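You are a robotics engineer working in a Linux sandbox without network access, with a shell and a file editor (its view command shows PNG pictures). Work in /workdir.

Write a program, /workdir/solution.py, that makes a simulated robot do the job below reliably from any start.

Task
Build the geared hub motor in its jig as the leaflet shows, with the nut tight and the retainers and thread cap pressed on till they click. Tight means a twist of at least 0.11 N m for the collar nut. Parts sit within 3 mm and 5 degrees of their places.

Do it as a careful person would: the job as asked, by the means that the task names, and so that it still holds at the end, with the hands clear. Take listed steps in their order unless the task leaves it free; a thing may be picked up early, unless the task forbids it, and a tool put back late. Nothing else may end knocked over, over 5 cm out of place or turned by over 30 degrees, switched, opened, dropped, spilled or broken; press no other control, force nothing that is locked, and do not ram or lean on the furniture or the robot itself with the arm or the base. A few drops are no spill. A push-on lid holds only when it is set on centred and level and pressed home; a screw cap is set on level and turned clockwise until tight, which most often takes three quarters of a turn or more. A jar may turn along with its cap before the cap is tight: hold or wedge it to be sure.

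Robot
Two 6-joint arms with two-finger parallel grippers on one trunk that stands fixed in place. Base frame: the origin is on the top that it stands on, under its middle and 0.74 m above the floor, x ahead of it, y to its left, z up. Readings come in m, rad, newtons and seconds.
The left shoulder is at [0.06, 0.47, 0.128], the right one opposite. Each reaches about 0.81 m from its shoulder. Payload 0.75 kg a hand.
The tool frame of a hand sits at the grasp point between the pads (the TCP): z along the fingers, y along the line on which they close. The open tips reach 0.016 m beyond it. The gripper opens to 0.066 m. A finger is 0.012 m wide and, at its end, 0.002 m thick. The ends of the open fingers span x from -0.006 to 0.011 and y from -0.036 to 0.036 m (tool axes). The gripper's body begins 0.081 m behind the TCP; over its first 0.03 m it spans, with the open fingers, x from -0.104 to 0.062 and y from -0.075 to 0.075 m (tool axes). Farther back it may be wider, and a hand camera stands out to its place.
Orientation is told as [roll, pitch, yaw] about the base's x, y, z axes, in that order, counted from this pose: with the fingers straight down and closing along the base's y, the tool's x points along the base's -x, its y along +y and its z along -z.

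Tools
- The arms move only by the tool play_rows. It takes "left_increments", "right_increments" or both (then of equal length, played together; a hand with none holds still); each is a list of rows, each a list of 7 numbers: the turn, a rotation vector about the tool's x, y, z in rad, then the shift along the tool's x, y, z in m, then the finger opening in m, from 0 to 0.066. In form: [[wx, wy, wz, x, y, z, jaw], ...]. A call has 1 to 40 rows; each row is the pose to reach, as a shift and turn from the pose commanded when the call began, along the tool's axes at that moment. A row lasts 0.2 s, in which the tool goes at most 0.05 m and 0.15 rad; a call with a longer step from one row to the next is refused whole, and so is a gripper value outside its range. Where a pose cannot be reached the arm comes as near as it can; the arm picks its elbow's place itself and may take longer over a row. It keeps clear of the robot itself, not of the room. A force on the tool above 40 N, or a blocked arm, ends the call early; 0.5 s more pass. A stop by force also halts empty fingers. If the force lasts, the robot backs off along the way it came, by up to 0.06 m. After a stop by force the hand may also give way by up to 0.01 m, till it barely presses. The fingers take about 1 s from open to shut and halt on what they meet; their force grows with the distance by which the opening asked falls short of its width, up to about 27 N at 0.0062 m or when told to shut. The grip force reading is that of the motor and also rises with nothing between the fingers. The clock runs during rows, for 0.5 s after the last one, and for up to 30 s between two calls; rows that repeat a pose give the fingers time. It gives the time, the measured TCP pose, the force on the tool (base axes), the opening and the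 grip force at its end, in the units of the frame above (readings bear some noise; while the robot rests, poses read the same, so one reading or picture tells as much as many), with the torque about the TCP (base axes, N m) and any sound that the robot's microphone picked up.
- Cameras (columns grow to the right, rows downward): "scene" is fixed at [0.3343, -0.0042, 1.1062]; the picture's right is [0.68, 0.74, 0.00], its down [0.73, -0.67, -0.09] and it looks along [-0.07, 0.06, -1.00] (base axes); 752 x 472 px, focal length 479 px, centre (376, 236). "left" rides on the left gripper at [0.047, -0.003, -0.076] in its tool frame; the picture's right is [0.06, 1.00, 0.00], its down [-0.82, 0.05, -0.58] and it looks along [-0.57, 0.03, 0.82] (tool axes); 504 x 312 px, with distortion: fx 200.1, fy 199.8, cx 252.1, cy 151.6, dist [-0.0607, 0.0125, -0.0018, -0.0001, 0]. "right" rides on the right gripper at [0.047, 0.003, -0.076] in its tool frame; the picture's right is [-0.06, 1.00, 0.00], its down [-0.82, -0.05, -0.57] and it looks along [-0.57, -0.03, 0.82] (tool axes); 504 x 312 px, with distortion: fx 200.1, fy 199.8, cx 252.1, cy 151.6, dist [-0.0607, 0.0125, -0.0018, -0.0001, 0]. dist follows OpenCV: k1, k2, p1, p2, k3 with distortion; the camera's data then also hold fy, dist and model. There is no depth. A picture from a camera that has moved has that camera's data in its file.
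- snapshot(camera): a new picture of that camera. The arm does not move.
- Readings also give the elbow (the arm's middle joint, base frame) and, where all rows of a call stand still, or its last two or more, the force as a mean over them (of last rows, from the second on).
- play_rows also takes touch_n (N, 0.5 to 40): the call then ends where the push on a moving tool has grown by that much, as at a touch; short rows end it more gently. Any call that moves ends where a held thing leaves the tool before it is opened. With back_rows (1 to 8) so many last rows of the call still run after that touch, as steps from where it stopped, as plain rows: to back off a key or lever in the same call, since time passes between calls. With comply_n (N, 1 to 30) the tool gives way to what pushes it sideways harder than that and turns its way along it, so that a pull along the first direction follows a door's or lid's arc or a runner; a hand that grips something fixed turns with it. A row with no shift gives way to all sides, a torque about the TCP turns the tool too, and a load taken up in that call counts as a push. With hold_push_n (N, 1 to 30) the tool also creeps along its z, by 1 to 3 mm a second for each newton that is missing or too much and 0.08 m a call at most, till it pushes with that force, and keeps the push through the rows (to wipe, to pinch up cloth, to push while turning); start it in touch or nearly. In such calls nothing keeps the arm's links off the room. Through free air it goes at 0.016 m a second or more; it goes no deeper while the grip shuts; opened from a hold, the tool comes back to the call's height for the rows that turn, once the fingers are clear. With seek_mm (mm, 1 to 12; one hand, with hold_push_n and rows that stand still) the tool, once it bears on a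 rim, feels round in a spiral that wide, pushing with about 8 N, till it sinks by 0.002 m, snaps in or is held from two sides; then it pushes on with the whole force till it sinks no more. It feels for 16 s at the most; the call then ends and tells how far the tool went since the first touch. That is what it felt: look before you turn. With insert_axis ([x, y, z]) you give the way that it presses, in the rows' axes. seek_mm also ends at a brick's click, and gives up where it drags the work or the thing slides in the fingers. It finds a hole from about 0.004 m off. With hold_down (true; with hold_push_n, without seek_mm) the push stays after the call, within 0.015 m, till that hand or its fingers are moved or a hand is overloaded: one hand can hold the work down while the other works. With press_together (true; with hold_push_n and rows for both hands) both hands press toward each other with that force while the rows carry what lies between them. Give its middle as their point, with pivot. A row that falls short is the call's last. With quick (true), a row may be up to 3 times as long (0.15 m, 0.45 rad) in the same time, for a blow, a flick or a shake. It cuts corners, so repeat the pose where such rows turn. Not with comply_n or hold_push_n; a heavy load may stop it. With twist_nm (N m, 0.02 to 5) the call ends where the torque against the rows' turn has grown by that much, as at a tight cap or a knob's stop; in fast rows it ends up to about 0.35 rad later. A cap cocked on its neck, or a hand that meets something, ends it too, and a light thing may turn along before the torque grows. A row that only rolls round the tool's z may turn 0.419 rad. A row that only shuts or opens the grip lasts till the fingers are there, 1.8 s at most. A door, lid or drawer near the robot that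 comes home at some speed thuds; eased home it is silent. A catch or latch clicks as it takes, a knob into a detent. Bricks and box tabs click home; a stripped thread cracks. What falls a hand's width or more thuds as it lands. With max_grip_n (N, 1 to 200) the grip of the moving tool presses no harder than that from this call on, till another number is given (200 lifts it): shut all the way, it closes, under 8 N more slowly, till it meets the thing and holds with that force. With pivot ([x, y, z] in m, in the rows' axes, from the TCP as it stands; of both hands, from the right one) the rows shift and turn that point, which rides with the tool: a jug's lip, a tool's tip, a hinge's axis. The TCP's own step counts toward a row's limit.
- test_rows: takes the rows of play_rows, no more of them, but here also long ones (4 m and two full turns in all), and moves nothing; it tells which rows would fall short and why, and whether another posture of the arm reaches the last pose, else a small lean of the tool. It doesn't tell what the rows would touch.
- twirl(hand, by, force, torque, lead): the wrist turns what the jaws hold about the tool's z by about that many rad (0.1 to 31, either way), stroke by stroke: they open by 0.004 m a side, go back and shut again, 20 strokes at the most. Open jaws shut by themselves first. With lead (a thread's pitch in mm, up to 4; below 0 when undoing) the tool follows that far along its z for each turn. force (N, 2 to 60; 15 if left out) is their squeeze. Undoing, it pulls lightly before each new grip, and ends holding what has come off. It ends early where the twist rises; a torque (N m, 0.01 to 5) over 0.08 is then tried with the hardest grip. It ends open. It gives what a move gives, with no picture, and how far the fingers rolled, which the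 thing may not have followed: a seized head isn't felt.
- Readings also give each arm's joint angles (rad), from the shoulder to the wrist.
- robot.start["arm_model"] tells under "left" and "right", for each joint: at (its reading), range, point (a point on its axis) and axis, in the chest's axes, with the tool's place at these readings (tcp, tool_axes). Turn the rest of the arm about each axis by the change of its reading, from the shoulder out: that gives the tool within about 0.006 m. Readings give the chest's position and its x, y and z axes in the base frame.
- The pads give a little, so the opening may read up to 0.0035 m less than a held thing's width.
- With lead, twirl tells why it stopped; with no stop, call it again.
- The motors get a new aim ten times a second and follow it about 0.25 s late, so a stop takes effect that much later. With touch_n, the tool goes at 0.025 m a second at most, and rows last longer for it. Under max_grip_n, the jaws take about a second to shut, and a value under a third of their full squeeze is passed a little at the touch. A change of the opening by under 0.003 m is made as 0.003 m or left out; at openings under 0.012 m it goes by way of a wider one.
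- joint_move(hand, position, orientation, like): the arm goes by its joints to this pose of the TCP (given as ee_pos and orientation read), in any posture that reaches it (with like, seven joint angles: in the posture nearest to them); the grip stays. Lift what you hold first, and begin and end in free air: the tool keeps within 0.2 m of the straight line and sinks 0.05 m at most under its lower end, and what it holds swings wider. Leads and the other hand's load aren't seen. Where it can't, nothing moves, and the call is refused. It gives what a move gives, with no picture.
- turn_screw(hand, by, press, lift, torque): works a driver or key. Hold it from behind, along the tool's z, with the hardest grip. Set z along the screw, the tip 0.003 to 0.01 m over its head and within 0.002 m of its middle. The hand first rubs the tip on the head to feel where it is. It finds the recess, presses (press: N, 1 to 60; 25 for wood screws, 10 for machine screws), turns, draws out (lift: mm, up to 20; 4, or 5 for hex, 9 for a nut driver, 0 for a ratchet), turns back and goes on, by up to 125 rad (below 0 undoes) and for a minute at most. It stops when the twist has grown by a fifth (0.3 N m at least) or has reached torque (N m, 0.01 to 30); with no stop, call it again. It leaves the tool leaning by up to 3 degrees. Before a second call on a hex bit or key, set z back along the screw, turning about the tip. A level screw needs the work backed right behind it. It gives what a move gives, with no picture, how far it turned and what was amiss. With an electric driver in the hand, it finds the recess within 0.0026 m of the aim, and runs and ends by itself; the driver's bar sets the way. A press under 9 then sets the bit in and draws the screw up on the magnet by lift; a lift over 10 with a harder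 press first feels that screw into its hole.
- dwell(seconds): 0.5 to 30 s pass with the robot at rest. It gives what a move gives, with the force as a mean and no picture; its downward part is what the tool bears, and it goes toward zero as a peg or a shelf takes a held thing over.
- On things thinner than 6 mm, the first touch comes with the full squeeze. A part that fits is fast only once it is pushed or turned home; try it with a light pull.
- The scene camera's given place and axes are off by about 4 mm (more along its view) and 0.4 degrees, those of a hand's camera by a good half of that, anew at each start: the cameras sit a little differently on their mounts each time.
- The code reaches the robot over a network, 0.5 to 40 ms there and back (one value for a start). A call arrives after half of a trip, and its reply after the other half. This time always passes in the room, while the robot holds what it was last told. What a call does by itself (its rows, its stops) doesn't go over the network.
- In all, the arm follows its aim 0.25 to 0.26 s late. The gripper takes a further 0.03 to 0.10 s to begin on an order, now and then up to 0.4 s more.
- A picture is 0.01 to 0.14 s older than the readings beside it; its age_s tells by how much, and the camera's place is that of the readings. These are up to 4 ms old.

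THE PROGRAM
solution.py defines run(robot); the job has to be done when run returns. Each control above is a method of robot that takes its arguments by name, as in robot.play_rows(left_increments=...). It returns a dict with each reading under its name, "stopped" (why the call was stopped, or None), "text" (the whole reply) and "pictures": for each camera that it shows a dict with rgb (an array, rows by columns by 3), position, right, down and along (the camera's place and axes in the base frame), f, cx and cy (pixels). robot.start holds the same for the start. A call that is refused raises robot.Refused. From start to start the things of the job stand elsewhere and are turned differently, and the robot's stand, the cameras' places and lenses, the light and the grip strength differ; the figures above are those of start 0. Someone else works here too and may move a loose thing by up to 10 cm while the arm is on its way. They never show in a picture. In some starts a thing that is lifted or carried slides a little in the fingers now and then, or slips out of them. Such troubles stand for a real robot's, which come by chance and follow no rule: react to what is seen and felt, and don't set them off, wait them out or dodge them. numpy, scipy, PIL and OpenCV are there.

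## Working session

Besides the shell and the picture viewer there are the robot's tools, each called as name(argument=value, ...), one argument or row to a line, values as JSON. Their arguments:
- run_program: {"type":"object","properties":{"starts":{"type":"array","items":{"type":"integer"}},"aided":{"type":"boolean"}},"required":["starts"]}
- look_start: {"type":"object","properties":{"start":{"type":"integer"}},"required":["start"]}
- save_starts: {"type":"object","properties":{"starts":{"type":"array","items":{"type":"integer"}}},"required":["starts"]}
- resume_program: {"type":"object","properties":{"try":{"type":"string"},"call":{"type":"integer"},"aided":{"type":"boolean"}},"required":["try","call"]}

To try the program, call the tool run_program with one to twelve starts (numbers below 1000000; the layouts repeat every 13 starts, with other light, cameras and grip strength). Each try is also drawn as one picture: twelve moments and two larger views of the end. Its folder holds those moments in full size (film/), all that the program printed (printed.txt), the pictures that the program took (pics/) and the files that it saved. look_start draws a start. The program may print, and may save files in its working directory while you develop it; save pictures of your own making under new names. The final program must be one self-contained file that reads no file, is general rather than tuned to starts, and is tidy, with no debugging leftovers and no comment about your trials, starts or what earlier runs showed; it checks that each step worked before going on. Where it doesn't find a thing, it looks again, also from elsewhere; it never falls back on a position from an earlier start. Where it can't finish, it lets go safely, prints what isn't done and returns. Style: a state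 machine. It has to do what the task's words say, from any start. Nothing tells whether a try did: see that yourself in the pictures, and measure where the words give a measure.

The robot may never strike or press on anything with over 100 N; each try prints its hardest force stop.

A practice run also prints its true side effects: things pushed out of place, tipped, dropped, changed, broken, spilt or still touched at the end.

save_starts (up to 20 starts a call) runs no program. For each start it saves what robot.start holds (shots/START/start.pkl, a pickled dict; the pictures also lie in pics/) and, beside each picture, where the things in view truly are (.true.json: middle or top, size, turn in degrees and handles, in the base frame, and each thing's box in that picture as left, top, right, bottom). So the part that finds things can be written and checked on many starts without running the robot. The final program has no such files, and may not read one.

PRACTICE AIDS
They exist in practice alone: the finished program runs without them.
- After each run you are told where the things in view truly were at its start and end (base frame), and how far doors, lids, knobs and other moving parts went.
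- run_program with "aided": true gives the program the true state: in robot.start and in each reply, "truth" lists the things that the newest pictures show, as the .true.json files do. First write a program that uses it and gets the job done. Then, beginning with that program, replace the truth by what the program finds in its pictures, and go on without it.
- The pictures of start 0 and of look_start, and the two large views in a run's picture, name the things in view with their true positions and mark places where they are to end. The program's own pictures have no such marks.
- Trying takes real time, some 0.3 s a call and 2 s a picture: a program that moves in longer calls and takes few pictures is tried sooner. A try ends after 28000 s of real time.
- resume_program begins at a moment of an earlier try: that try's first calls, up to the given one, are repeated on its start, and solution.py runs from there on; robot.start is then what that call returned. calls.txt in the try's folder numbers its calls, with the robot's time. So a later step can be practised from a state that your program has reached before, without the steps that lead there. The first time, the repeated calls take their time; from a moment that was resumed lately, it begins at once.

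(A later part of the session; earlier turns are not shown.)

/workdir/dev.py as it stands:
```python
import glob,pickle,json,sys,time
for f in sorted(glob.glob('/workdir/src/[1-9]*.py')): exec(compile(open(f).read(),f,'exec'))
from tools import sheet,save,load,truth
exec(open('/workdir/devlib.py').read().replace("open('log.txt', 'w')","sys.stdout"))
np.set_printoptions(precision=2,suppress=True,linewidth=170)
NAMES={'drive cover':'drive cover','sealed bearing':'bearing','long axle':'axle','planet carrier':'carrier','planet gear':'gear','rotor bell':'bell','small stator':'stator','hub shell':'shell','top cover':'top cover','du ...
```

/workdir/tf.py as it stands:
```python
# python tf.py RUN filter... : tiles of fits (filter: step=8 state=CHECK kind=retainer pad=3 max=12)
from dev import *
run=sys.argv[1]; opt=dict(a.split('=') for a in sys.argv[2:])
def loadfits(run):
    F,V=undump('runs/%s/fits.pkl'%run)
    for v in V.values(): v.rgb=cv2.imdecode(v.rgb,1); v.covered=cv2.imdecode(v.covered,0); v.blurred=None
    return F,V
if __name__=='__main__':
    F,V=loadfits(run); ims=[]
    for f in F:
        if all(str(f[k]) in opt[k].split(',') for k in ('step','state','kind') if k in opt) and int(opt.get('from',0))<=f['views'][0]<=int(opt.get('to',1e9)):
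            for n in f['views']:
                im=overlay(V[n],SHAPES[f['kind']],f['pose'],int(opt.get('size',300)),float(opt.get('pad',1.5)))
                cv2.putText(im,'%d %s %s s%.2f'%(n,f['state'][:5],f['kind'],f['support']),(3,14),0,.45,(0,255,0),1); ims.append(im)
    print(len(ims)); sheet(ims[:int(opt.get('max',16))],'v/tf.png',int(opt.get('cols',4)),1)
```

```bash
cd /workdir && cat src/80_plan* exp/trace.py build.py t30.py t33.py devlib.py
```

```text
# ---------------------------------------------------------------- choosing an arm and a grip

TURNS = np.arange(0, 360, 15)
HOVER = 12 * MM
NUT_AXIS = np.array([1.0, -0.4, 16]) * MM
SPOTS = level_grid((0.14, -0.38), (0.35, 0.39), 0.04, 0.0).reshape(-1, 3)


@dataclass
class Seat:
    """Where a step takes a part: a frame that rides on its base, with z along the way in."""
    step: Step
    base: Part
    place: Pose

    @property
    def pose(self):
        return self.base.pose @ self.place

    def at(self, z):
        """The frame on the seat's axis at a height."""
        return self.pose @ Pose(UP * (z - self.pose.p[2]))

    def miss(self, point):
        """How far a point lies from the seat's axis."""
        return np.linalg.norm(self.pose.local(point)[:2])


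@dataclass
class Plan:
    """A way to take a part to a seat: the part's pose in the hand, and its turn on the seat."""
    merit: float
    arm: Arm
    part: Part
    hold: Pose
    seat: Seat
    spin: float

    @property
    def grasp(self):
        return self.part.stand @ self.hold.inverse()

    def hand(self, z, twist=0.0):
        """The hand's pose that has the part's underside at a height on the seat's axis."""
        return self.seat.at(z) @ upright((0, 0, 0), self.spin + twist) @ self.hold.inverse()


def opening(kind):
    return min(OPEN, (GRIPS[kind].width + GRIPS[kind].spare) * MM)


def holds_of(part):
    """The poses in the hand to try for a part, each with a cost: by lean, and by side if it is gripped by its wall."""
    grip = GRIPS[part.kind]
    height = max(grip.height * MM, 1.2 * MM - part.pose.p[2])
    for lean, side in itertools.product(grip.leans, (1, -1) if grip.offset else (1,)):
        tips = np.array([0, side * grip.offset * MM, height + TIP[0] * abs(np.sin(lean * DEG))])
        hand = hand_at(tips, attitude(0, lean * DEG, -side * grip.roll * DEG), TIP - [grip.heel * MM, 0, 0])
        yield hand.inverse(), 0.015 * abs(lean - grip.leans[0])


def merit_of(arm, poses, posts, width):
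    """How well an arm can take its hand through poses: room for the hand, and an easy posture. Minus infinity if it cannot."""
    if not all(arm.spans(pose) for pose in poses):
        return -np.inf
    cloud = hand_balls(width)
    margin = 1.2 * MM + 0.045 * np.linalg.norm(cloud[:, [0, 2]] - TIP[[0, 2]], axis=1)
    rooms = np.full(len(cloud), 2.0)
    for pose in poses[::-1]:
        rooms = np.minimum(rooms, gaps(cloud, pose, posts) / margin)
        if rooms.min() < 0.7:
            return -np.inf
    postures = [arm.posture(pose, posts) for pose in (poses[0], poses[-1])]
    waist = arm.waist_gap(poses[-1])
    if any(q is None for q in postures) or waist < 0.1:
        return -np.inf
    q = postures[0]
    stretch = np.linalg.norm(poses[0].apply(WRIST) - arm.shoulder)
    strain = (0.1 * abs(q[5]) + 0.25 * abs(q[3]) + 0.6 * max(0.9 - q[4], 0)
              + 40 * max(WAIST_GAP - waist, 0) + 15 * max(stretch - 0.57, 0))
    return 0.7 * (rooms.min() + rooms[cloud[:, 2] < 0.009].min()) - strain


class Planner:
    """Chooses arms, grips and turns from what the cell knows."""

    def __init__(self, cell):
        self.cell = cell
        self.barred = []

    def merits(self, arm, hold, frames, posts, width, every=15):
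        """For each turn of a held part about its axis, the merit of taking it through some frames."""
        merits = np.full(len(TURNS), -np.inf)
        for n in np.flatnonzero(TURNS % every == 0):
            poses = [frame @ upright((0, 0, 0), TURNS[n] * DEG) @ hold.inverse() for frame in frames]
            merits[n] = merit_of(arm, poses, posts, width) - sum(strides(poses[-1], pose, 0.03, 35 * DEG) < 1 for pose in self.barred)
        return merits

    def seats(self, step):
        """The free seats of a step."""
        base = self.cell.having(step.base, Status.FITTED)[-1]
        if step.base == "carrier":
            filled = [part.pose.p for part in self.cell.having(step.kind, Status.FITTED)]
            frames = [pin for pin in base.pins() if all(np.linalg.norm((pin.p - point)[:2]) > 0.02 for point in filled)]
        elif step.kind == "axle":
            frames = [upright(base.pose.p, yaw_of(self.cell.having("jig")[0].pose))]
        elif step.kind == "carrier":
            gears = np.mean([gear.pose.p for gear in self.cell.having("gear")], 0)
            arm = min(self.cell.arms.values(), key=lambda arm: np.linalg.norm(arm.shoulder - gears))
            frames = [base.pose @ upright((0, 0, 0), arm.bearing(base.pose.p) + np.pi - yaw_of(base.pose))]
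        else:
            frames = [base.pose]
        return [Seat(step, base, base.pose.inverse() @ frame @ Pose(UP * (step.seat * MM - frame.p[2]))) for frame in frames]

    def lift(self, part):
        """How far a part has to rise to be free."""
        on_axle = any(np.linalg.norm(axle.pose.local(part.pose.p)[:2]) < 0.01 for axle in self.cell.having("axle", Status.FITTED))
        return max(GRIPS[part.kind].lift * MM, on_axle * (AXLE_TOP * MM + HOVER - part.pose.p[2]))

    def takes(self, arm, hold, part):
        posts = np.array([*self.cell.posts(part), *part.pin_posts()])
        frames = [raised(part.stand, self.lift(part)), part.stand]
        return self.merits(arm, hold, frames, posts, opening(part.kind), GRIPS[part.kind].facets)

    def puts(self, arm, hold, seat):
        heights = np.linspace(seat.step.entry * MM + HOVER, seat.step.let_go * MM, 3)
        return self.merits(arm, hold, [seat.at(z) for z in heights], self.cell.posts(), opening(seat.step.kind))

    def plans(self, parts, seats):
        """The best plan, if there is one, for each pair of a part and a seat."""
        best, keyed = {}, (TURNS[:, None] - TURNS) % GRIPS[parts[0].kind].period == 0
        for arm, (hold, cost) in itertools.product(self.cell.arms.values(), holds_of(parts[0])):
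            takes = [self.takes(arm, hold, part) for part in parts]
            if np.max(takes) == -np.inf:
                continue
            puts = [self.puts(arm, hold, seat) for seat in seats]
            for (i, take), (j, put) in itertools.product(enumerate(takes), enumerate(puts)):
                merits = np.where(keyed, np.minimum(take[:, None], put) + 0.3 * (take[:, None] + put) - cost, -np.inf)
                a, b = TURNS[list(np.unravel_index(merits.argmax(), merits.shape))] * DEG
                if merits.max() > (best[i, j].merit if (i, j) in best else -np.inf):
                    best[i, j] = Plan(merits.max(), arm, parts[i], hold @ upright((0, 0, 0), -a), seats[j], b - a)
        return best

    def direct(self, step):
        """The plan for a step. Where there are several parts and seats, the hardest pair of their best matching goes first."""
        parts, seats = self.cell.having(step.kind, Status.LOOSE), self.seats(step)
        best = self.plans(parts, seats)
        places = np.arange(max(len(parts), len(seats))) % len(seats)
        matchings = [sorted((best[pair] for pair in enumerate(order) if pair in best), key=lambda plan: plan.merit)
                     for order in itertools.permutations(places)]
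        chosen = max(matchings, key=lambda plans: (len(plans), sum(-np.exp(-plan.merit) for plan in plans)))
        return chosen[0] if chosen else None

    def detour(self, step, part, held=None):
        """A plan that sets a part down where it can be taken to its seat from: at its home, or on a free spot."""
        jig, posts = self.cell.having("jig")[0], self.cell.posts(part)
        room = gaps_aside(*SPOTS[:, :2].T, posts).min(0) - part.shape.radius
        spots = sorted(SPOTS[room > 0.02], key=lambda spot: np.linalg.norm(spot - part.pose.p) + np.linalg.norm(spot - jig.pose.p))
        for spot in [part.home, *(upright(spot, yaw_of(part.home)) for spot in spots if part.kind != "axle")]:
            z = spot.p[2] / MM
            seat = Seat(Step(part.kind, "bench", PEG_TOP if z > 1 else z, z, z + 3, z), jig, jig.pose.inverse() @ spot)
            if held:
                plan = Plan(0, held.arm, part, held.hold, seat, 0.0)
                plan = plan if self.turn_anew(plan) else None
            else:
                plan = self.plans([part], [seat]).get((0, 0))
            if plan and self.plans([Part(part.kind, spot)], self.seats(step)):
                return plan
        return None

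    def turn_anew(self, plan):
        """Choose the held part's turn on its seat again, for the hold that it now has."""
        merits = self.puts(plan.arm, plan.hold @ upright((0, 0, 0), -plan.spin), plan.seat)
        merits = np.where(TURNS % GRIPS[plan.part.kind].period == 0, merits + 0.5 * (TURNS == 0), -np.inf)
        plan.spin += TURNS[merits.argmax()] * DEG
        return merits.max() > -np.inf

    def prod(self, part, floor, clear):
        """An arm, the part's top as a frame, and that frame in the hand whose fingertips press on it."""
        grip, options = GRIPS[part.kind], []
        frames = [Pose(at_height(part.top, z)) for z in (clear, (clear + floor) / 2, floor)]
        posts = np.array([row for row in self.cell.posts(part) if row[2] > floor + 1 * MM or np.linalg.norm(row[:2] - part.top[:2]) > 0.07])
        for arm, lean in itertools.product(self.cell.arms.values(), (0, 10, -10, 20, -20, 30)):
            hold = hand_at(np.array([0, grip.offset * MM, 0]), attitude(0, lean * DEG), TIP + [TIP[0] * np.sign(lean), 0, 0]).inverse()
            for angle, merit in zip(TURNS, self.merits(arm, hold, frames, posts, grip.prod * MM)):
                turned = hold @ upright((0, 0, 0), -angle * DEG)
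                options.append((merit - 0.03 * abs(lean) - 0.05 * strides(arm.pose, frames[0] @ turned.inverse(), 0.05, 1), arm, turned))
        merit, arm, hold = max(options, key=lambda option: option[0])
        if merit == -np.inf:
            raise Setback(f"no arm can press on the {part.kind}")
        self.barred.append(frames[-1] @ hold.inverse())
        return arm, hold

    def wrench(self, nut):
        """The arm that can best stand upright over the nut."""
        def merit(arm):
            poses = [hand_at(nut.top + UP * rise, attitude(arm.bearing(nut.top)), NUT_AXIS) for rise in (0.015, -0.008)]
            return merit_of(arm, poses, self.cell.posts(nut), opening("nut"))

        arm = max(self.cell.arms.values(), key=merit)
        if merit(arm) == -np.inf:
            raise Setback("no arm can stand upright over the nut")
        return arm


# ---- development harness: logging, tiles, checkpoints
NAMES={'drive cover':'drive cover','sealed bearing':'bearing','long axle':'axle','planet carrier':'carrier','planet gear':'gear','rotor bell':'bell','small stator':'stator','hub shell':'shell','top cover':'top cover','dust seal':'seal','brass spacer':'spacer','thick washer':'washer','gear retainer':'retainer','collar nut':'nut','thread cap':'cap'}
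class T: moves=[]; B=None; map=None; shots=[]; events=[]; t0=time.time(); fits=[]; last=None
def to_map(p):
    if T.map is None: return np.array(p,float)
    return T.map.apply(p)
def truth_of(view,kind,near):
    c=[t for t in getattr(view,'truth',None) or [] if NAMES.get(t['name'])==kind]
    if not c: return None
    return min(c,key=lambda t:np.linalg.norm(to_map(t['centre'])-near))
_snap=Arm.snapshot
def snapshot(self):
    v=_snap(self); v.truth=self.robot.rec[-1][2].get('truth'); v.n=self.robot.n; T.last=v; return v
Arm.snapshot=snapshot
_locate=BenchMap.locate
def locate(self,view):
    before=view.pose; r=_locate(self,view)
    log('    look',view.hand,'#%d'%view.n,'n%d'%r[0],'jump',view.pose.minus(before)[:3]*1000,'left',view.pose.minus(self.models[view.hand].true_camera(view.q))[:3]*1000); return r
BenchMap.locate=locate
_outline_of=Cell.outline_of
def outline_of(self,*parts):
    f=_outline_of(self,*parts); f.kind=parts[0].kind; return f
Cell.outline_of=outline_of
_best=best_fit
def best_fit(views,outline_of,guesses,loose,tries=600):
    fit=_best(views,outline_of,guesses,loose,tries); B=T.B
    if B.state in (State.SURVEY,) or not views: return fit
    kind=getattr(outline_of,'kind',None) or [k for k,s in SHAPES.items() if s is outline_of.__self__][0]
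    sh=SHAPES[kind]; c=fit.pose.apply(UP*sh.height/2); t=truth_of(views[-1],kind,c); g=min(guesses,key=lambda g:np.linalg.norm(fit.pose.minus(g)*[1,1,1,.01,.01,.01])); d=fit.pose.minus(g)
    log('    fit',kind,'s%.2f'%fit.support,'n%d'%fit.count,'at',np.round(fit.pose.p*1000,1),'d',np.round(d[:3]*1000,1),np.round(d[3:]/DEG,1),'tilt %.1f'%(tilt_of(fit.pose)/DEG),'' if t is None else 'ERR %s tilt %s'%(np.round((c-to_map(t['centre']))*1000,1),t['tilt']))
    T.fits.append(dict(step=B.done,state=B.state.name,kind=kind,pose=fit.pose,guess=g,support=fit.support,views=[v.n for v in views],truth=t and dict(t,centre=to_map(t['centre'])),tries=tries,hand=views[0].pose@B.cell.arms[views[0].hand].model.fingers))
    for v in views:
        if not any(v is s for s in T.shots): T.shots.append(v)
    return fit
_play=Arm.play
def play(self,aims,**k):
    n=len(self.sounds); q0,a0=self.q,self.aim
    try: _play(self,aims,**k)
    finally:
        B=T.B; txt=''
        T.moves.append(dict(n=self.robot.n,hand=self.hand,q0=q0,a0=a0,aims=np.array(aims[-12:]),q=self.q,F=self.force,T=self.torque,state=B.state.name,step=B.done,held=len(self.load)>0,slack=self.slack.state.copy(),by=sys._getframe(1).f_code.co_name+'/'+sys._getframe(2).f_code.co_name))
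        if B.plan is not None and B.plan.arm is self and B.state.name in ('GRASP','ALIGN','INSERT','RELEASE','PRESS','TIGHTEN','RECOVER'):
            if B.part.status is Status.HELD: h=B.carried(); txt='part %s tilt %.1f'%(np.round(B.plan.seat.local(h.p)*[1e3,1e3,0]+[0,0,h.p[2]*1e3],1),tilt_of(B.plan.seat.inverse()@h)/DEG)
            else: p=self.pose.apply(TIP); txt='tip %s'%np.round((p-at_height(B.part.pose.p,0))*1e3,1)
            log('      %d'%self.robot.n,txt,'F',self.force,'T %.2f'%self.torque[2],'w %.1f'%(self.width*1e3),self.sounds[n:] or '')
        elif self.sounds[n:]: log('      heard',self.sounds[n:])
Arm.play=play
def wrapped(name):
    f=getattr(Builder,name)
    def g(self):
        if name=='choose' and self.visits[State.CHOOSE]==1: checkpoint(self)
        log(name.upper(),self.done,STEPS[min(self.done,len(STEPS)-1)].kind,'call',self.robot.n,'t %.0f'%self.robot.rec[-1][2].get('time_s',0) if self.robot.rec else '','real %.0f'%(time.time()-T.t0))
        try: r=f(self)
        except (Setback,self.robot.Refused) as e:
            log('  SETBACK',e); T.events.append('%d%s:%s'%(self.done,name[:4],str(e)[-45:])); raise
        if name=='survey': after_survey(self)
        if name=='choose' and r is State.REACH:
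            p=self.plan; a=p.arm.stance(p.grasp); b=p.arm.stance(p.hand(p.seat.p[2])); log('  plan',p.arm.hand,'m%.1f'%p.merit,'at',np.round(p.part.pose.p*1e3),'lean %.0f twist %.0f -> %.0f'%(a[5]/DEG,a[3]/DEG,b[3]/DEG))
        if r is State.SEARCH and name!='choose' or (name,r)==('insert',State.ALIGN) or name=='search' or (name=='press' and self.visits[State.PRESS]>1): T.events.append('%d%s'%(self.done,name[:4]))
        if name=='search': log('  missing',self.cell.missing(),'truth',[(t['name'],t['centre'],t['tilt']) for t in (T.last.truth or []) if NAMES.get(t['name'])==self.step.kind])
        return r
    setattr(Builder,name,g)
for _s in State:
    wrapped(_s.name.lower())
def after_survey(B):
    tr={}
    for name,k,o in B.robot.rec:
        for t in o.get('truth') or []: tr[t['name'],round(t['centre'][0],2),round(t['centre'][1],2)]=t
    log('  parts',[(p.kind,*np.round(p.pose.p[:2]*1e3).astype(int).tolist()) for p in B.cell.parts],'missing',B.cell.missing())
    pairs=[(t['centre'][:2],p.pose.p[:2]) for t in tr.values() for p in B.cell.having(NAMES.get(t['name'])) if np.linalg.norm(p.pose.p[:2]-t['centre'][:2])<.018 and p.kind not in('axle','shell')]
    if len(pairs)>4:
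        a,b=np.array(pairs).transpose(1,0,2); ca,cb=a.mean(0),b.mean(0); a0,b0=a-ca,b-cb; ang=np.arctan2((a0[:,0]*b0[:,1]-a0[:,1]*b0[:,0]).sum(),(a0*b0).sum()); R=turn(UP*ang); sc=np.linalg.norm(b0)/np.linalg.norm(a0); R[:2]*=sc
        T.map=Pose(np.r_[cb,0]-R@np.r_[ca,0],R); log('  map',T.map.p*1e3,ang/DEG,'scale %.4f'%sc,'rms',np.std(T.map.apply(np.c_[a,0*a[:,0]])[:,:2]-b)*1e3)
def slim(v):
    v=copy.copy(v); v.blurred=None; return v
def checkpoint(B):
    full=B.cell.bench.views; B.cell.bench.views=[slim(v) for v in full]
    for v in B.cell.bench.views: v.rgb=v.covered=None; v.looks=v.looks.astype(np.float32)
    dump('ck%02d.pkl'%B.done,(B,B.robot.n,T.map)); B.cell.bench.views=full
def save_shots():
    out={}
    for v in T.shots:
        w=slim(v); w.rgb=cv2.imencode('.png',v.rgb)[1]; w.covered=cv2.imencode('.png',v.covered)[1]; w.stains=w.looks=None; out[v.n]=w
    dump('fits.pkl',(T.fits,out)); dump('moves.pkl',T.moves)
RESUME=None; UNTIL=99; EXPERIMENT=None
def run(robot):
    robot=Spy(robot)
    try:
        if RESUME:
            B,robot.n,T.map=undump(RESUME,robot); B.visits[State.CHOOSE]=0
            for a in B.cell.arms.values(): assert np.abs(np.array(robot.start[a.hand+'_ee_pos'])-a.read.p).max()<.004,'replay diverged'
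        else: B=Builder(robot)
        T.B=B; del STEPS[UNTIL:]; (EXPERIMENT or Builder.run)(B)
    except Exception:
        import traceback; print(traceback.format_exc()[-500:]); log(traceback.format_exc())
    save_shots(); print('calls',robot.n,'real %.0f'%(time.time()-T.t0),' '.join(T.events)[-600:])
import sys,glob
src=''.join(open(p).read() for p in sorted(glob.glob('/workdir/src/[1-9]*.py')))
if len(sys.argv)>1: src+=open('/workdir/devlib.py').read()+open('/workdir/exp/trace.py').read()+'\n'+'\n'.join(open(a).read() if a.endswith('.py') else a for a in sys.argv[2:])+'\n'
compile(src,'solution.py','exec'); open('/workdir/solution.py','w').write(src); print(len(src.splitlines()),'lines')
from t28 import *
import dev
def follow(self,path,learn=True): self.q=path[-1].copy(); self.aim=self.q; self.rows_n=getattr(self,'rows_n',0)+len(path)
Arm.follow=follow
Cell.look=lambda self,arm: None
for s in map(int,sys.argv[1:]):
    C,V,H,T=cell_of(s); C.parts,C.rests=undump(f'v/cell{s}.pkl'); P=Planner(C); out=[]; t00=time.time()
    for st in STEPS:
        t0=time.time(); pl=P.plan(st); dt=time.time()-t0
        if pl is None:
            out.append('%s NONE'%st.kind); p=C.having(st.kind,Status.LOOSE)[0]; p.pose=P.seats(st)[0]; p.status=Status.FITTED; continue
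        arm,p=pl.arm,pl.part; g=upright(p.pose.p,yaw_of(p.pose))@pl.hold.inverse(); sn=arm.stance(g); note=''
        try:
            C.make_way_for(arm); arm.jaw=arm.width=opening(st.kind); lift=GRIPS[st.kind].lift*MM; stage='reach'
            arm.travel(raised(g,lift).moved(-lift*at_height(g.R[:,2],0)),C.posts()); arm.line(raised(g,lift)); arm.jaw=0; arm.width=GRIPS[st.kind].width*MM
            arm.load=load_balls(p.shape,pl.hold); p.status=Status.HELD; stage='carry'; arm.travel(pl.hand(st.entry*MM+HOVER),C.posts())
        except Setback as e: note+=' FAIL-'+stage
        arm.line(pl.hand(st.entry*MM+HOVER)); arm.load=NO_LOAD; p.status=Status.FITTED; p.pose=pl.seat@upright((0,0,0),pl.spin); tw=arm.stance(arm.pose)[3]
        try:
            stage='sight'; low=st.kind in('drive cover','bearing','carrier','gear','retainer') and st.seat<100
            z=p.top[2]-.005 if low else (p.top[2]+.198)/2
            C.sight(at_height(C.parts[0].pose.p,z),.15 if low else .125+max(.198-z,0),arm)
            if st.let_go-st.seat>1.5 and st.kind not in('shell','nut') or st.kind=='cap':
                stage='prod'; top=p.top[2]; p.pose=raised(p.pose,(st.let_go-st.seat)*MM); a,pose,pt=P.prod(p,top,max(p.top[2]+.02,(st.entry+12)*MM)); p.pose=raised(p.pose,-(st.let_go-st.seat)*MM)
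                note+=' p%s%.0f'%(a.hand[0],a.stance(pose)[5]/DEG)
            if st.kind=='nut': stage='wrench'; note+=' w'+P.wrench(p).hand[0]
        except Setback as e: note+=' FAIL-'+stage
        out.append('%s %s%.0f m%.1f%s'%(st.kind[:4],arm.hand[0],sn[5]/DEG,pl.merit,note))
    print(s,'%.0fs'%(time.time()-t00),'|'.join(out),flush=True)
import sys; args=sys.argv[1:]; sys.argv=['x','']
from tf import *
class C(Cell):
    def __init__(s): s.parts=[]
c=C(); _l=likelier; last=[]
def likelier(a,b): last[:]=[a,b]; return _l(a,b)
import dev; dev.likelier=likelier
for run in args:
    F,V=loadfits(run); seen=set()
    for f in F:
        k=f['kind']; key=(k,tuple(f['views']))
        if key in seen or STEPS[f['step']].kind!=k: continue
        seen.add(key); vs=[V[n] for n in f['views']]; p=Part(k,f['guess']); t=time.time()
        if f['state']=='CHECK': c.fit_seated(p,[upright(at_height(f['guess'].p,STEPS[f['step']].seat*MM),yaw_of(f['guess'])),f['guess']],vs)
        elif f['state'] in('CARRY','ALIGN') and (run[:3]!='045' or f['views'][0]%4==0): c.fit_held(p,f['hand'],vs[0])
        else: continue
        print(run[2:],f['views'][0],f['state'],k,*['| s%.2f z%.1f d%.1f tilt %.1f'%(x.support,x.pose.p[2]*1e3,np.linalg.norm(x.pose.p-p.pose.p)*1e3,tilt_of(x.pose)/DEG) for x in last],'WIDE'*int(_l(*last) is last[1]),f['truth'] and k!='retainer' and f['truth']['tilt'],'%.1fs'%(time.time()-t))


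# ---- development only
import pickle, time, sys, os
np.set_printoptions(precision=2, suppress=True, linewidth=200)
_LOG = open('log.txt', 'w')
def log(*a): print(*a, file=_LOG, flush=True)
class Spy:
    def __init__(s, robot): s.r = robot; s.start = robot.start; s.n = 0; s.Refused = robot.Refused; s.rec = []
    def __getattr__(s, name):
        def f(**k):
            o = getattr(s.r, name)(**k); s.n += 1
            s.rec.append((name, k, {a: b for a, b in o.items() if a != 'pictures'}))
            return o
        return f
class _P(pickle.Pickler):
    def persistent_id(s, o): return 'robot' if isinstance(o, Spy) else None
    def reducer_override(s, o):
        if isinstance(o, View): o.blurred = None
        if isinstance(o, type) and globals().get(o.__name__) is o and o.__module__ == Pose.__module__: return (eval, (o.__name__,))
        return NotImplemented
def dump(path, obj):
    with open(path, 'wb') as f: _P(f).dump(obj)
def undump(path, spy=None):
    class U(pickle.Unpickler):
        def persistent_load(s, i): return spy
        def find_class(s, m, n):
            if n == 'eval': return lambda k: globals()[k]
            return super().find_class(m, n)
    return U(open(path, 'rb')).load()
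def overlay(v, shape, pose, size=330, pad=1.2, extra=(), centre=None, r=None):
    c = pose.apply([0, 0, shape.height / 2]) if centre is None else centre; u = v.pixels(c)
    r = (r or np.hypot(shape.radius, shape.height / 2)) * 200 / v.pose.local(c)[2] * pad
    g = np.stack(np.meshgrid(np.linspace(r, -r, size), np.linspace(r, -r, size)), -1) + u
    im = sample(v.rgb, g, cv2.INTER_CUBIC)[..., ::-1].copy()
    for (sh, P), col in zip([(shape, pose)] + list(extra), [(255, 0, 255), (255, 255, 0), (0, 128, 255)]):
        o = sh.outline(v, P)
        if len(o.points):
            for p in v.pixels(P.apply(o.points)): cv2.circle(im, tuple(np.int32(np.clip((r - (p - u)) / 2 / r * (size - 1), -999, 999) * 16)), 16, col, -1, cv2.LINE_AA, 4)
    return im
```

```bash
cd /workdir && cat src/90_machine*
```

```text
# ---------------------------------------------------------------- the state machine

class State(enum.Enum):
    SURVEY = enum.auto()
    CHOOSE = enum.auto()
    SEARCH = enum.auto()
    REACH = enum.auto()
    GRASP = enum.auto()
    CARRY = enum.auto()
    ALIGN = enum.auto()
    INSERT = enum.auto()
    RELEASE = enum.auto()
    CHECK = enum.auto()
    PRESS = enum.auto()
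    TIGHTEN = enum.auto()
    SET_ASIDE = enum.auto()
    RECOVER = enum.auto()
    FINISH = enum.auto()


# How often a state may be entered for one step.
PATIENCE = {State.SURVEY: 3, State.SEARCH: 6, State.ALIGN: 36, State.INSERT: 22, State.PRESS: 5, State.TIGHTEN: 4}
USUAL_PATIENCE = 14
# What is tried when a part will not go in: a shift (mm) and a turn (degrees). After each round it is set aside and taken anew.
NUDGES = [(0, 0, 0), (0, 0, 0), (1.2, 0, 5), (-1.2, 0, -5), (0, 1.2, 10), (0, -1.2, -10),
          (0, 0, 0), (0, 0, 0), (1.7, 1.7, 15), (-1.7, -1.7, -15), (1.7, -1.7, 3), (-1.7, 1.7, -3)]
ROUND = 6
LIGHT_PUSH, FIRM_PUSH, HARD_PUSH = 4.5, 13, 27
SEAT_TOLERANCE, TILT_TOLERANCE = 2.2 * MM, 4 * DEG
STROKE = 240 * DEG


class Builder:
    """Takes the steps of the leaflet in their order. Each state is a method that returns the next one."""

    def __init__(self, robot):
        self.robot = robot
        self.cell = Cell(robot)
        self.planner = Planner(self.cell)
        self.state, self.done, self.trouble, self.abandoned = State.SURVEY, 0, None, False
        self.begin_step()

    def begin_step(self):
        self.visits = dict.fromkeys(State, 0)
        self.plan, self.last_seen, self.fastened = None, None, False
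        self.searches, self.nudges, self.unseen, self.height = 0, 0, 0, 0.0
        self.planner.barred.clear()
        for arm in self.cell.arms.values():
            arm.sounds.clear()

    def run(self):
        while self.state is not State.FINISH:
            self.visits[self.state] += 1
            if self.visits[self.state] > PATIENCE.get(self.state, USUAL_PATIENCE):
                self.state = self.give_up()
                continue
            try:
                self.state = getattr(self, self.state.name.lower())()
            except (Setback, self.robot.Refused) as trouble:
                self.state, self.trouble = State.RECOVER, str(trouble)
        self.finish()

    @property
    def step(self):
        return STEPS[self.done]

    @property
    def arm(self):
        return self.plan.arm

    @property
    def part(self):
        return self.plan.part

    @property
    def seat(self):
        return self.plan.seat

    # ---- finding the parts

    def survey(self):
        """Look over the bench from above, then from lower down between the things, and learn the arms' errors on the way."""
        cell = self.cell
        shift = np.array([0.015, 0, 0.01]) * (self.visits[State.SURVEY] - 1)
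        views = cell.sweep(HIGH_VIEWS, shift)
        cell.calibrate(views)
        cell.recount(views)
        if not {"axle", "bell", "shell"} & set(cell.missing()):
            views += cell.sweep(LOW_VIEWS, shift)
            cell.calibrate(views)
            cell.recount(views)
        return State.SURVEY if {"jig", "axle", "bell", "shell"} & set(cell.missing()) else State.CHOOSE

    def choose(self):
        """Plan the next step. A part that lies astray or out of reach first goes to a better place."""
        if self.abandoned or self.done == len(STEPS):
            return State.FINISH
        step = self.step
        if step.kind in self.cell.missing():
            return State.SEARCH
        astray, loose = (self.cell.having(step.kind, status) for status in (Status.ASTRAY, Status.LOOSE))
        self.plan = (None if astray else self.planner.direct(step)) or self.planner.detour(step, (astray + loose)[0])
        if self.plan is None:
            raise Setback(f"no arm can take the {step.kind} to its seat")
        return State.REACH

    def search(self):
        """Look for a missing part: round the place where it was last seen, then all over the bench."""
        cell, point = self.cell, self.last_seen
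        self.searches += 1
        if point is not None and self.searches == 1:
            cell.take_stock(cell.sight(at_height(point, 0), 0.27, count=3), point[:2] - 0.16, point[:2] + 0.16)
        else:
            cell.take_stock(cell.sweep(LOW_VIEWS if self.searches % 2 else HIGH_VIEWS, np.array([0.005, 0, 0]) * self.searches))
        return State.CHOOSE

    def lose_part(self):
        self.trouble = f"the {self.part.kind} was not where it should be"
        self.cell.parts.remove(self.part)
        self.last_seen, self.searches, self.plan = self.part.pose.p, 0, None
        return State.SEARCH

    # ---- taking a part

    def reach(self):
        """Bring the open hand over the part, and see whether it is still there."""
        arm, part, grasp = self.arm, self.part, self.plan.grasp
        self.cell.make_way_for(arm)
        arm.jaw = opening(part.kind)
        arm.travel(grasp.moved(self.planner.lift(part) * (UP - at_height(grasp.R[:, 2], 0))), self.cell.posts())
        fit = self.cell.fit_standing(part, [self.cell.look(arm)])
        if fit.support < LEAST_SUPPORT:
            self.cell.phantoms.append(part.pose.p)
            return self.lose_part()
        part.pose = fit.pose
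        if part.status is Status.LOOSE:
            part.home = upright(fit.pose.p, yaw_of(fit.pose))
        if strides(grasp, self.plan.grasp, 5 * MM, 8 * DEG) > 1:
            return State.CHOOSE
        if not arm.may_go(self.plan.grasp):
            self.planner.barred += [self.plan.grasp] * 2
            return State.CHOOSE
        return State.GRASP

    def grasp(self):
        arm, part, grip, goal = self.arm, self.part, GRIPS[self.part.kind], self.plan.grasp
        above = raised(goal, part.shape.height - grip.height * MM + 6 * MM)
        arm.line(above)
        arm.settle(above, across=1.5 * MM, tries=2)
        arm.line(goal, 0.006)
        if arm.pose.p[2] - goal.p[2] > 4.5 * MM:
            raise Setback(f"the fingers met something on their way to the {part.kind}")
        arm.settle(goal, across=1 * MM, height=1 * MM, tries=5)
        arm.grip(0.0, grip.force)
        if not self.holding():
            raise Setback(f"the fingers did not get the {part.kind}")
        view = self.cell.look(arm)
        self.cell.follow([part], [view], standing_freedom(part, 2 * MM))
        hold = (view.pose @ arm.model.fingers).inverse() @ part.pose
        if not grip.offset:
            hold.p[1] -= hold.apply(UP * grip.height * MM)[1]
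        self.plan.hold, part.status = hold, Status.HELD
        arm.line(raised(arm.pose, self.planner.lift(part)), 0.008)
        return State.CARRY

    def holding(self):
        return self.arm.jaw == 0 and abs(self.arm.width - GRIPS[self.part.kind].width * MM) < 4 * MM

    def carried(self):
        """Where the part is, as far as the hand can tell."""
        return self.arm.pose @ self.plan.hold

    def look_at_hold(self):
        """Measure how the part sits in the fingers."""
        arm, part = self.arm, self.part
        if not self.holding():
            raise Setback(f"the {part.kind} has left the fingers")
        view = self.cell.look(arm)
        hand = view.pose @ arm.model.fingers
        part.pose = hand @ self.plan.hold
        fit = self.cell.fit_held(part, hand, view)
        if fit.support > LEAST_SUPPORT:
            part.pose, self.plan.hold = fit.pose, hand.inverse() @ fit.pose
        arm.load = load_balls(part.shape, self.plan.hold)
        return view

    # ---- fitting a part

    def carry(self):
        self.look_at_hold()
        if not self.planner.turn_anew(self.plan):
            self.trouble = f"the {self.part.kind} cannot be fitted as it is held"
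            return State.SET_ASIDE
        self.height = self.seat.step.entry * MM
        self.arm.travel(self.plan.hand(self.height + HOVER), self.cell.posts(), 0.7)
        return State.ALIGN

    def nudged(self, z):
        x, y, twist = NUDGES[self.nudges % len(NUDGES)]
        return self.plan.hand(z, twist * DEG).moved(np.array([x, y, 0]) * MM)

    def align(self):
        """Bring the part level and centred just over where it has to go in."""
        arm, view = self.arm, self.look_at_hold()
        if self.seat.base.kind == "carrier":
            self.cell.follow_carrier([view])
        near = self.nudged(self.height + 3.5 * MM)
        if tilt_of(self.seat.pose.inverse() @ self.carried()) > 4 * DEG and self.visits[State.ALIGN] % 3:
            arm.line(raised(near, 6 * MM), 0.005)
            return State.ALIGN
        arm.line(near, 0.004)
        arm.settle(near, self.plan.hold.p)
        return State.INSERT

    def insert(self):
        """Feel the part into its opening with a light push, then take it down the way that it has found."""
        arm, step, point = self.arm, self.seat.step, self.plan.hold.p
        started = (step.started + 0.1 * (self.nudges % ROUND)) * MM
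        caught = max(started, self.height - 5 * MM)
        arm.feed(self.nudged, point, caught - 0.8 * MM, GENTLE_STRIDE, LIGHT_PUSH)
        reached = self.carried().p
        if reached[2] < caught:
            shift = reached - self.nudged(reached[2]).apply(point)
            stride = 8 * MM if caught - step.let_go * MM > 0.01 else GENTLE_STRIDE
            arm.feed(lambda z: self.nudged(z).moved(shift), point, step.let_go * MM, stride, FIRM_PUSH)
        z = self.carried().p[2]
        if z < started:
            return State.RELEASE
        self.trouble = f"the {step.kind} would not go in"
        self.height = min(z, step.entry * MM)
        arm.line(self.nudged(self.height + 9 * MM), 0.004, learn=False)
        return self.try_again(State.ALIGN)

    def try_again(self, state):
        self.nudges += 1
        return state if self.nudges % ROUND else State.SET_ASIDE

    def release(self):
        arm, part, seat = self.arm, self.part, self.seat
        part.pose, part.status, arm.load = self.carried(), Status.FITTED, NO_LOAD
        if seat.step.base == "bench":
            part.pose, part.status = upright(at_height(part.pose.p, seat.pose.p[2]), yaw_of(part.pose)), Status.LOOSE
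        self.unseen = 0
        arm.ease()
        arm.grip(opening(part.kind))
        arm.line(self.plan.hand(seat.step.entry * MM + HOVER), 0.012, learn=False)
        return State.CHECK if part.status is Status.FITTED else State.CHOOSE

    def look_at_work(self, with_axle_top):
        """Views of the part that was put on last; the axle and the carrier are followed in them."""
        cell, part, seat = self.cell, self.part, self.seat
        top = seat.pose.p[2] + part.shape.height if part.kind == "shell" else part.top[2]
        highest = max(top, AXLE_TOP * MM * with_axle_top)
        middle = at_height(cell.having("jig")[0].pose.p, (top + highest) / 2)
        views = cell.sight(middle, 0.135 + highest - middle[2], self.arm, 2 + 2 * self.unseen)
        if part.kind != "axle":
            cell.follow_axle(views)
        if seat.base.kind == "carrier":
            cell.follow_carrier(views)
        return views

    def check(self):
        """See how the part sits, and what it still needs."""
        step, part, seat = self.step, self.part, self.seat
        self.fastened |= any("snap" in sound for arm in self.cell.arms.values() for sound in arm.sounds)
        secured = self.fastened or step.fastening is Fastening.NONE
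        left_at, yaw = max(part.pose.p[2], step.seat * MM), yaw_of(part.pose)
        views = self.look_at_work(secured and any(later.base == "axle" for later in STEPS[self.done + 1:][:1]))
        heights = np.linspace(step.seat * MM, left_at, int((left_at - step.seat * MM) / 0.005 + 1.7))
        fit = self.cell.fit_seated(part, [seat.at(z) @ upright((0, 0, 0), yaw - yaw_of(seat.pose)) for z in heights], views)
        if fit.support < LEAST_SUPPORT:
            self.unseen += 1
            return State.CHECK if self.unseen < 2 else self.lose_part()
        part.pose, self.trouble = fit.pose, f"the {part.kind} would not go home"
        tilt = tilt_of(fit.pose) - 0.6 * MM / part.shape.radius
        if not self.fastened and (seat.miss(fit.pose.p) > 4 * MM or tilt > TILT_TOLERANCE):
            part.status = Status.ASTRAY
            return State.CHOOSE
        if step.fastening is Fastening.THREAD and not secured:
            return State.TIGHTEN
        if not secured or fit.pose.p[2] > step.seat * MM + SEAT_TOLERANCE:
            return State.PRESS
        home = at_height(fit.pose.p, step.seat * MM)
        part.pose = Pose(home, fit.pose.R) if part.kind == "axle" else upright(home, yaw_of(fit.pose))
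        self.done, self.trouble = self.done + 1, None
        self.begin_step()
        return State.CHOOSE

    def press(self):
        """Push the part home with the fingertips."""
        step, part = self.step, self.part
        top, floor = part.top, step.seat * MM + part.shape.height
        clear = max(top[2] + 0.015, step.entry * MM + HOVER)
        arm, hold = self.planner.prod(part, floor, clear)

        def track(z):
            return Pose(at_height(top, z)) @ hold.inverse()

        self.plan.arm = arm
        self.cell.make_way_for(arm)
        arm.jaw = GRIPS[part.kind].prod * MM
        arm.travel(track(clear), self.cell.posts())
        self.cell.look(arm)
        arm.line(track(top[2] + 4 * MM), 0.005)
        arm.settle(track(top[2] + 4 * MM), hold.p)
        most = HARD_PUSH + 3 * (self.visits[State.PRESS] > 1)
        arm.feed(track, hold.p, floor, 4 * MM, most, most if step.fastening is Fastening.CLICK else FIRM_PUSH)
        part.pose = raised(part.pose, min(arm.pose.apply(hold.p)[2] - top[2], 0))
        arm.ease()
        arm.line(track(clear), 0.012, learn=False)
        return State.CHECK

    def tighten(self):
        """Turn the nut down stroke by stroke with an upright hand, until the twist says that it is tight."""
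        nut, seat = self.part, self.step.seat * MM
        arm = self.plan.arm = self.planner.wrench(nut)
        self.cell.make_way_for(arm)
        arm.jaw = opening("nut")
        azimuth = arm.bearing(nut.top) + STROKE / 2
        azimuth += wrap(yaw_of(nut.pose) - azimuth, 60 * DEG)
        arm.travel(hand_at(at_height(nut.top, AXLE_TOP * MM + 0.016), attitude(azimuth), NUT_AXIS), self.cell.posts())
        self.cell.follow([nut], [self.cell.look(arm)], freedom([1 * MM, 1 * MM, 0.5 * MM], [0, 0, 12 * DEG]))
        azimuth += wrap(yaw_of(nut.pose) - azimuth, 60 * DEG)
        for stroke in range(13):
            goal = hand_at(nut.pose.p + UP * 5.5 * MM, attitude(azimuth), NUT_AXIS)
            if stroke == 0:
                arm.line(goal, 0.005)
            arm.settle(goal, NUT_AXIS, across=1 * MM, height=1.2 * MM)
            arm.grip(0.0)
            if not self.holding():
                raise Setback("the fingers did not get the nut by its flats")
            turned = self.stroke(nut.pose.p[2] - seat > 3 * MM)
            z = max(seat, nut.pose.p[2] - THREAD_PITCH * turned / (2 * np.pi))
            nut.pose = upright(at_height(nut.pose.p, z), yaw_of(nut.pose) - turned)
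            arm.grip(opening("nut"))
            if self.fastened:
                break
            azimuth += wrap(yaw_of(nut.pose) - azimuth, 60 * DEG)
            arm.spin(-turned)
        arm.rise(0.035)
        return State.CHECK

    def stroke(self, running_free):
        """One clockwise stroke; the steps get shorter as the twist grows."""
        arm, turned, twist = self.arm, 0.0, 0.0
        while turned < STROKE - 1 * DEG or twist > 0.1 and turned < STROKE + 30 * DEG:
            by = (6 if twist > 0.1 else 120 if running_free else 20) * DEG
            arm.spin(by)
            turned, twist = turned + by, arm.torque[2]
            if twist > TIGHT:
                arm.play([arm.aim] * 4)
                if arm.torque[2] > TIGHT - 0.02:
                    self.fastened = True
                    arm.spin(-2 * DEG)
                    break
        return turned

    # ---- when something goes wrong

    def guided(self):
        """Whether the held part is on the way into its seat."""
        point = self.carried().p
        return self.seat.miss(point) < 6 * MM and point[2] < self.seat.step.entry * MM + 2 * HOVER

    def set_aside(self):
        """Take the held part to the bench, which sets it level again."""
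        if self.guided():
            self.arm.line(self.plan.hand(self.seat.step.entry * MM + HOVER), 0.008, learn=False)
        self.part.pose = self.carried()
        self.plan = self.planner.detour(self.step, self.part, self.plan) or self.plan
        return State.CARRY

    def recover(self):
        """Back off, and go on from what the hand has."""
        if self.plan is None:
            return State.CHOOSE if self.cell.having("jig") else State.SURVEY
        arm, part = self.arm, self.part
        if part.status is not Status.HELD:
            if arm.jaw == 0 and arm.width > 2 * MM:
                arm.grip(opening(part.kind))
            arm.rise(0.03)
            return State.CHECK if part.status is Status.FITTED else State.CHOOSE
        part.pose, guided = self.carried(), self.guided()
        if self.holding():
            self.height = min(part.pose.p[2], self.seat.step.entry * MM)
            arm.rise(0.01)
            return self.try_again(State.ALIGN if guided else State.CARRY)
        if guided:
            return State.RELEASE
        arm.load = NO_LOAD
        arm.rise(0.02)
        return self.lose_part()

    def give_up(self):
        """End the work; a part that is still held is first taken to the bench."""
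        self.trouble = self.trouble or f"too many tries to {self.state.name.lower()}"
        if self.abandoned or not self.cell.having(self.step.kind, Status.HELD):
            return State.FINISH
        self.abandoned, self.visits = True, dict.fromkeys(State, 0)
        return State.SET_ASIDE

    def let_go(self):
        """Lower the held part until it bears on something, and open the hand."""
        arm, start = self.arm, self.carried()
        arm.feed(lambda z: raised(start, z - start.p[2]) @ self.plan.hold.inverse(), self.plan.hold.p, 0.0, 6 * MM, LIGHT_PUSH)
        self.part.pose, self.part.status, arm.load = self.carried(), Status.ASTRAY, NO_LOAD
        arm.ease()
        arm.grip(opening(self.part.kind))
        arm.rise(0.04)

    def finish(self):
        """Clear the hands away, and say what is not done."""
        chores = [functools.partial(self.cell.park, arm) for arm in sorted(self.cell.arms.values(), key=lambda arm: abs(arm.pose.p[1]))]
        for chore in [self.let_go] * any(part.status is Status.HELD for part in self.cell.parts) + chores:
            try:
                chore()
            except (Setback, self.robot.Refused) as trouble:
                print(f"While clearing the hands away, {trouble}.")
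        if self.done < len(STEPS):
            print(f"Stopped: {self.trouble}. Not fitted: {', '.join(step.kind for step in STEPS[self.done:])}.")
        else:
            print("The hub motor is built.")


def run(robot):
    Builder(robot).run()
```

```bash
cd /workdir && cat tf.py && ls runs | tail -20 && python t33.py 044_start0 2>&1 | tail -40
```

```text
# python tf.py RUN filter... : tiles of fits (filter: step=8 state=CHECK kind=retainer pad=3 max=12)
from dev import *
run=sys.argv[1]; opt=dict(a.split('=') for a in sys.argv[2:])
def loadfits(run):
    F,V=undump('runs/%s/fits.pkl'%run)
    for v in V.values(): v.rgb=cv2.imdecode(v.rgb,1); v.covered=cv2.imdecode(v.covered,0); v.blurred=None
    return F,V
if __name__=='__main__':
    F,V=loadfits(run); ims=[]
    for f in F:
        if all(str(f[k]) in opt[k].split(',') for k in ('step','state','kind') if k in opt) and int(opt.get('from',0))<=f['views'][0]<=int(opt.get('to',1e9)):
            for n in f['views']:
                im=overlay(V[n],SHAPES[f['kind']],f['pose'],int(opt.get('size',300)),float(opt.get('pad',1.5)))
                cv2.putText(im,'%d %s %s s%.2f'%(n,f['state'][:5],f['kind'],f['support']),(3,14),0,.45,(0,255,0),1); ims.append(im)
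    print(len(ims)); sheet(ims[:int(opt.get('max',16))],'v/tf.png',int(opt.get('cols',4)),1)
039_start0
040_start0
041_start0
041_start1
041_start2
041_start3
041_start4
041_start5
041_start6
042_start10
042_start11
042_start12
042_start7
042_start8
042_start9
043_start9
044_start0
044_start4
044_start9
045_start0
4_start0 76 CARRY drive cover | s0.87 z33.3 d0.1 tilt 0.4 | s0.87 z33.4 d0.1 tilt 0.4  0 0.1s
4_start0 79 ALIGN drive cover | s0.85 z55.2 d0.2 tilt 0.6 | s0.85 z55.2 d0.2 tilt 0.6  1 0.1s
4_start0 89 CHECK drive cover | s0.76 z40.2 d0.6 tilt 0.1 | s0.75 z40.2 d0.6 tilt 0.1  0 0.4s
4_start0 103 CARRY bearing | s0.90 z40.0 d0.2 tilt 0.4 | s0.90 z39.8 d0.3 tilt 0.2  0 0.1s
4_start0 106 ALIGN bearing | s0.80 z70.3 d0.2 tilt 0.5 | s0.81 z70.0 d0.5 tilt 0.2  0 0.1s
4_start0 117 CHECK bearing | s0.90 z55.8 d1.3 tilt 0.5 | s0.91 z55.8 d1.3 tilt 1.0  0 0.3s
4_start0 132 CHECK bearing | s0.98 z49.8 d1.1 tilt 0.4 | s0.98 z49.9 d1.2 tilt 0.6  0 0.3s
4_start0 147 CARRY axle | s0.89 z45.3 d2.1 tilt 0.2 | s0.90 z44.9 d2.0 tilt 0.3  0 0.1s
4_start0 150 ALIGN axle | s0.85 z66.5 d0.4 tilt 0.8 | s0.88 z65.8 d1.0 tilt 0.9  1 0.1s
4_start0 167 CHECK axle | s0.82 z11.8 d0.8 tilt 0.1 | s0.83 z11.8 d0.8 tilt 0.1  0 0.5s
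4_start0 178 CARRY carrier | s0.72 z37.3 d0.5 tilt 0.2 | s0.73 z37.2 d0.7 tilt 0.2  0 0.1s
4_start0 181 ALIGN carrier | s0.64 z203.9 d2.9 tilt 1.3 | s0.67 z203.6 d3.1 tilt 1.2  1 0.1s
4_start0 206 CHECK carrier | s0.70 z62.9 d0.2 tilt 1.1 | s0.69 z62.9 d0.3 tilt 1.0  1 0.4s
4_start0 218 CARRY gear | s0.95 z41.9 d0.3 tilt 1.6 | s0.95 z41.7 d0.5 tilt 0.9  0 0.1s
4_start0 222 ALIGN gear | s0.87 z104.2 d0.2 tilt 0.5 | s0.87 z104.1 d0.2 tilt 0.3  1 0.1s
4_start0 234 CHECK gear | s0.86 z73.1 d0.4 tilt 0.2 | s0.88 z73.1 d0.5 tilt 0.6  0 0.3s
4_start0 248 CARRY gear | s0.77 z39.8 d0.2 tilt 0.2 | s0.77 z39.5 d0.8 tilt 0.4  0 0.1s
4_start0 252 ALIGN gear | s0.92 z98.2 d0.4 tilt 1.3 | s0.92 z97.9 d0.6 tilt 1.0  1 0.1s
4_start0 267 CHECK gear | s0.71 z73.3 d0.3 tilt 1.0 | s0.72 z73.3 d0.5 tilt 1.5  0 0.3s
4_start0 284 CARRY gear | s0.81 z39.9 d0.2 tilt 0.2 | s0.80 z39.7 d0.7 tilt 0.4  0 0.1s
4_start0 288 ALIGN gear | s0.81 z99.5 d0.3 tilt 1.8 | s0.81 z99.3 d0.5 tilt 1.6  2 0.1s
4_start0 301 CHECK gear | s0.67 z73.0 d0.3 tilt 0.4 | s0.68 z72.9 d0.5 tilt 1.1  0 0.3s
4_start0 313 CARRY retainer | s0.62 z37.6 d0.3 tilt 0.5 | s0.95 z40.3 d2.8 tilt 32.2 WIDE False 0.1s
4_start0 316 ALIGN retainer | s0.63 z103.1 d0.2 tilt 0.3 | s0.95 z105.3 d2.1 tilt 31.4 WIDE False 0.1s
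4_start0 331 CHECK retainer | s0.93 z86.2 d0.7 tilt 0.7 | s0.91 z86.1 d0.7 tilt 0.9  False 0.3s
4_start0 348 CHECK retainer | s0.92 z84.3 d1.2 tilt 0.4 | s0.93 z84.5 d1.1 tilt 1.4  False 0.3s
4_start0 365 CHECK retainer | s0.90 z84.7 d4.6 tilt 1.0 | s0.90 z84.6 d4.8 tilt 1.3  False 0.3s
4_start0 382 CARRY retainer | s0.59 z37.6 d0.2 tilt 0.7 | s0.87 z40.8 d3.5 tilt 29.1 WIDE False 0.1s
4_start0 385 ALIGN retainer | s0.56 z102.1 d0.2 tilt 1.5 | s0.91 z104.8 d2.8 tilt 31.2 WIDE False 0.1s
4_start0 396 CHECK retainer | s0.44 z86.7 d2.9 tilt 0.1 | s0.51 z86.5 d4.3 tilt 20.0  False 0.3s
4_start0 413 CHECK retainer | s0.00 z84.5 d0.0 tilt 0.0 | s0.00 z84.5 d0.0 tilt 0.0  False 0.3s
```

```bash
cd /workdir && python tf.py 044_start0 kind=retainer state=CARRY,ALIGN pad=2.2 size=400 && python tf.py 045_start0 kind=retainer state=CARRY,ALIGN pad=2.2 size=400 max=0 2>/dev/null | head -1; python tf.py 044_start0 kind=retainer state=CARRY,ALIGN pad=2.2 size=400
```

```text
8
52
8
```

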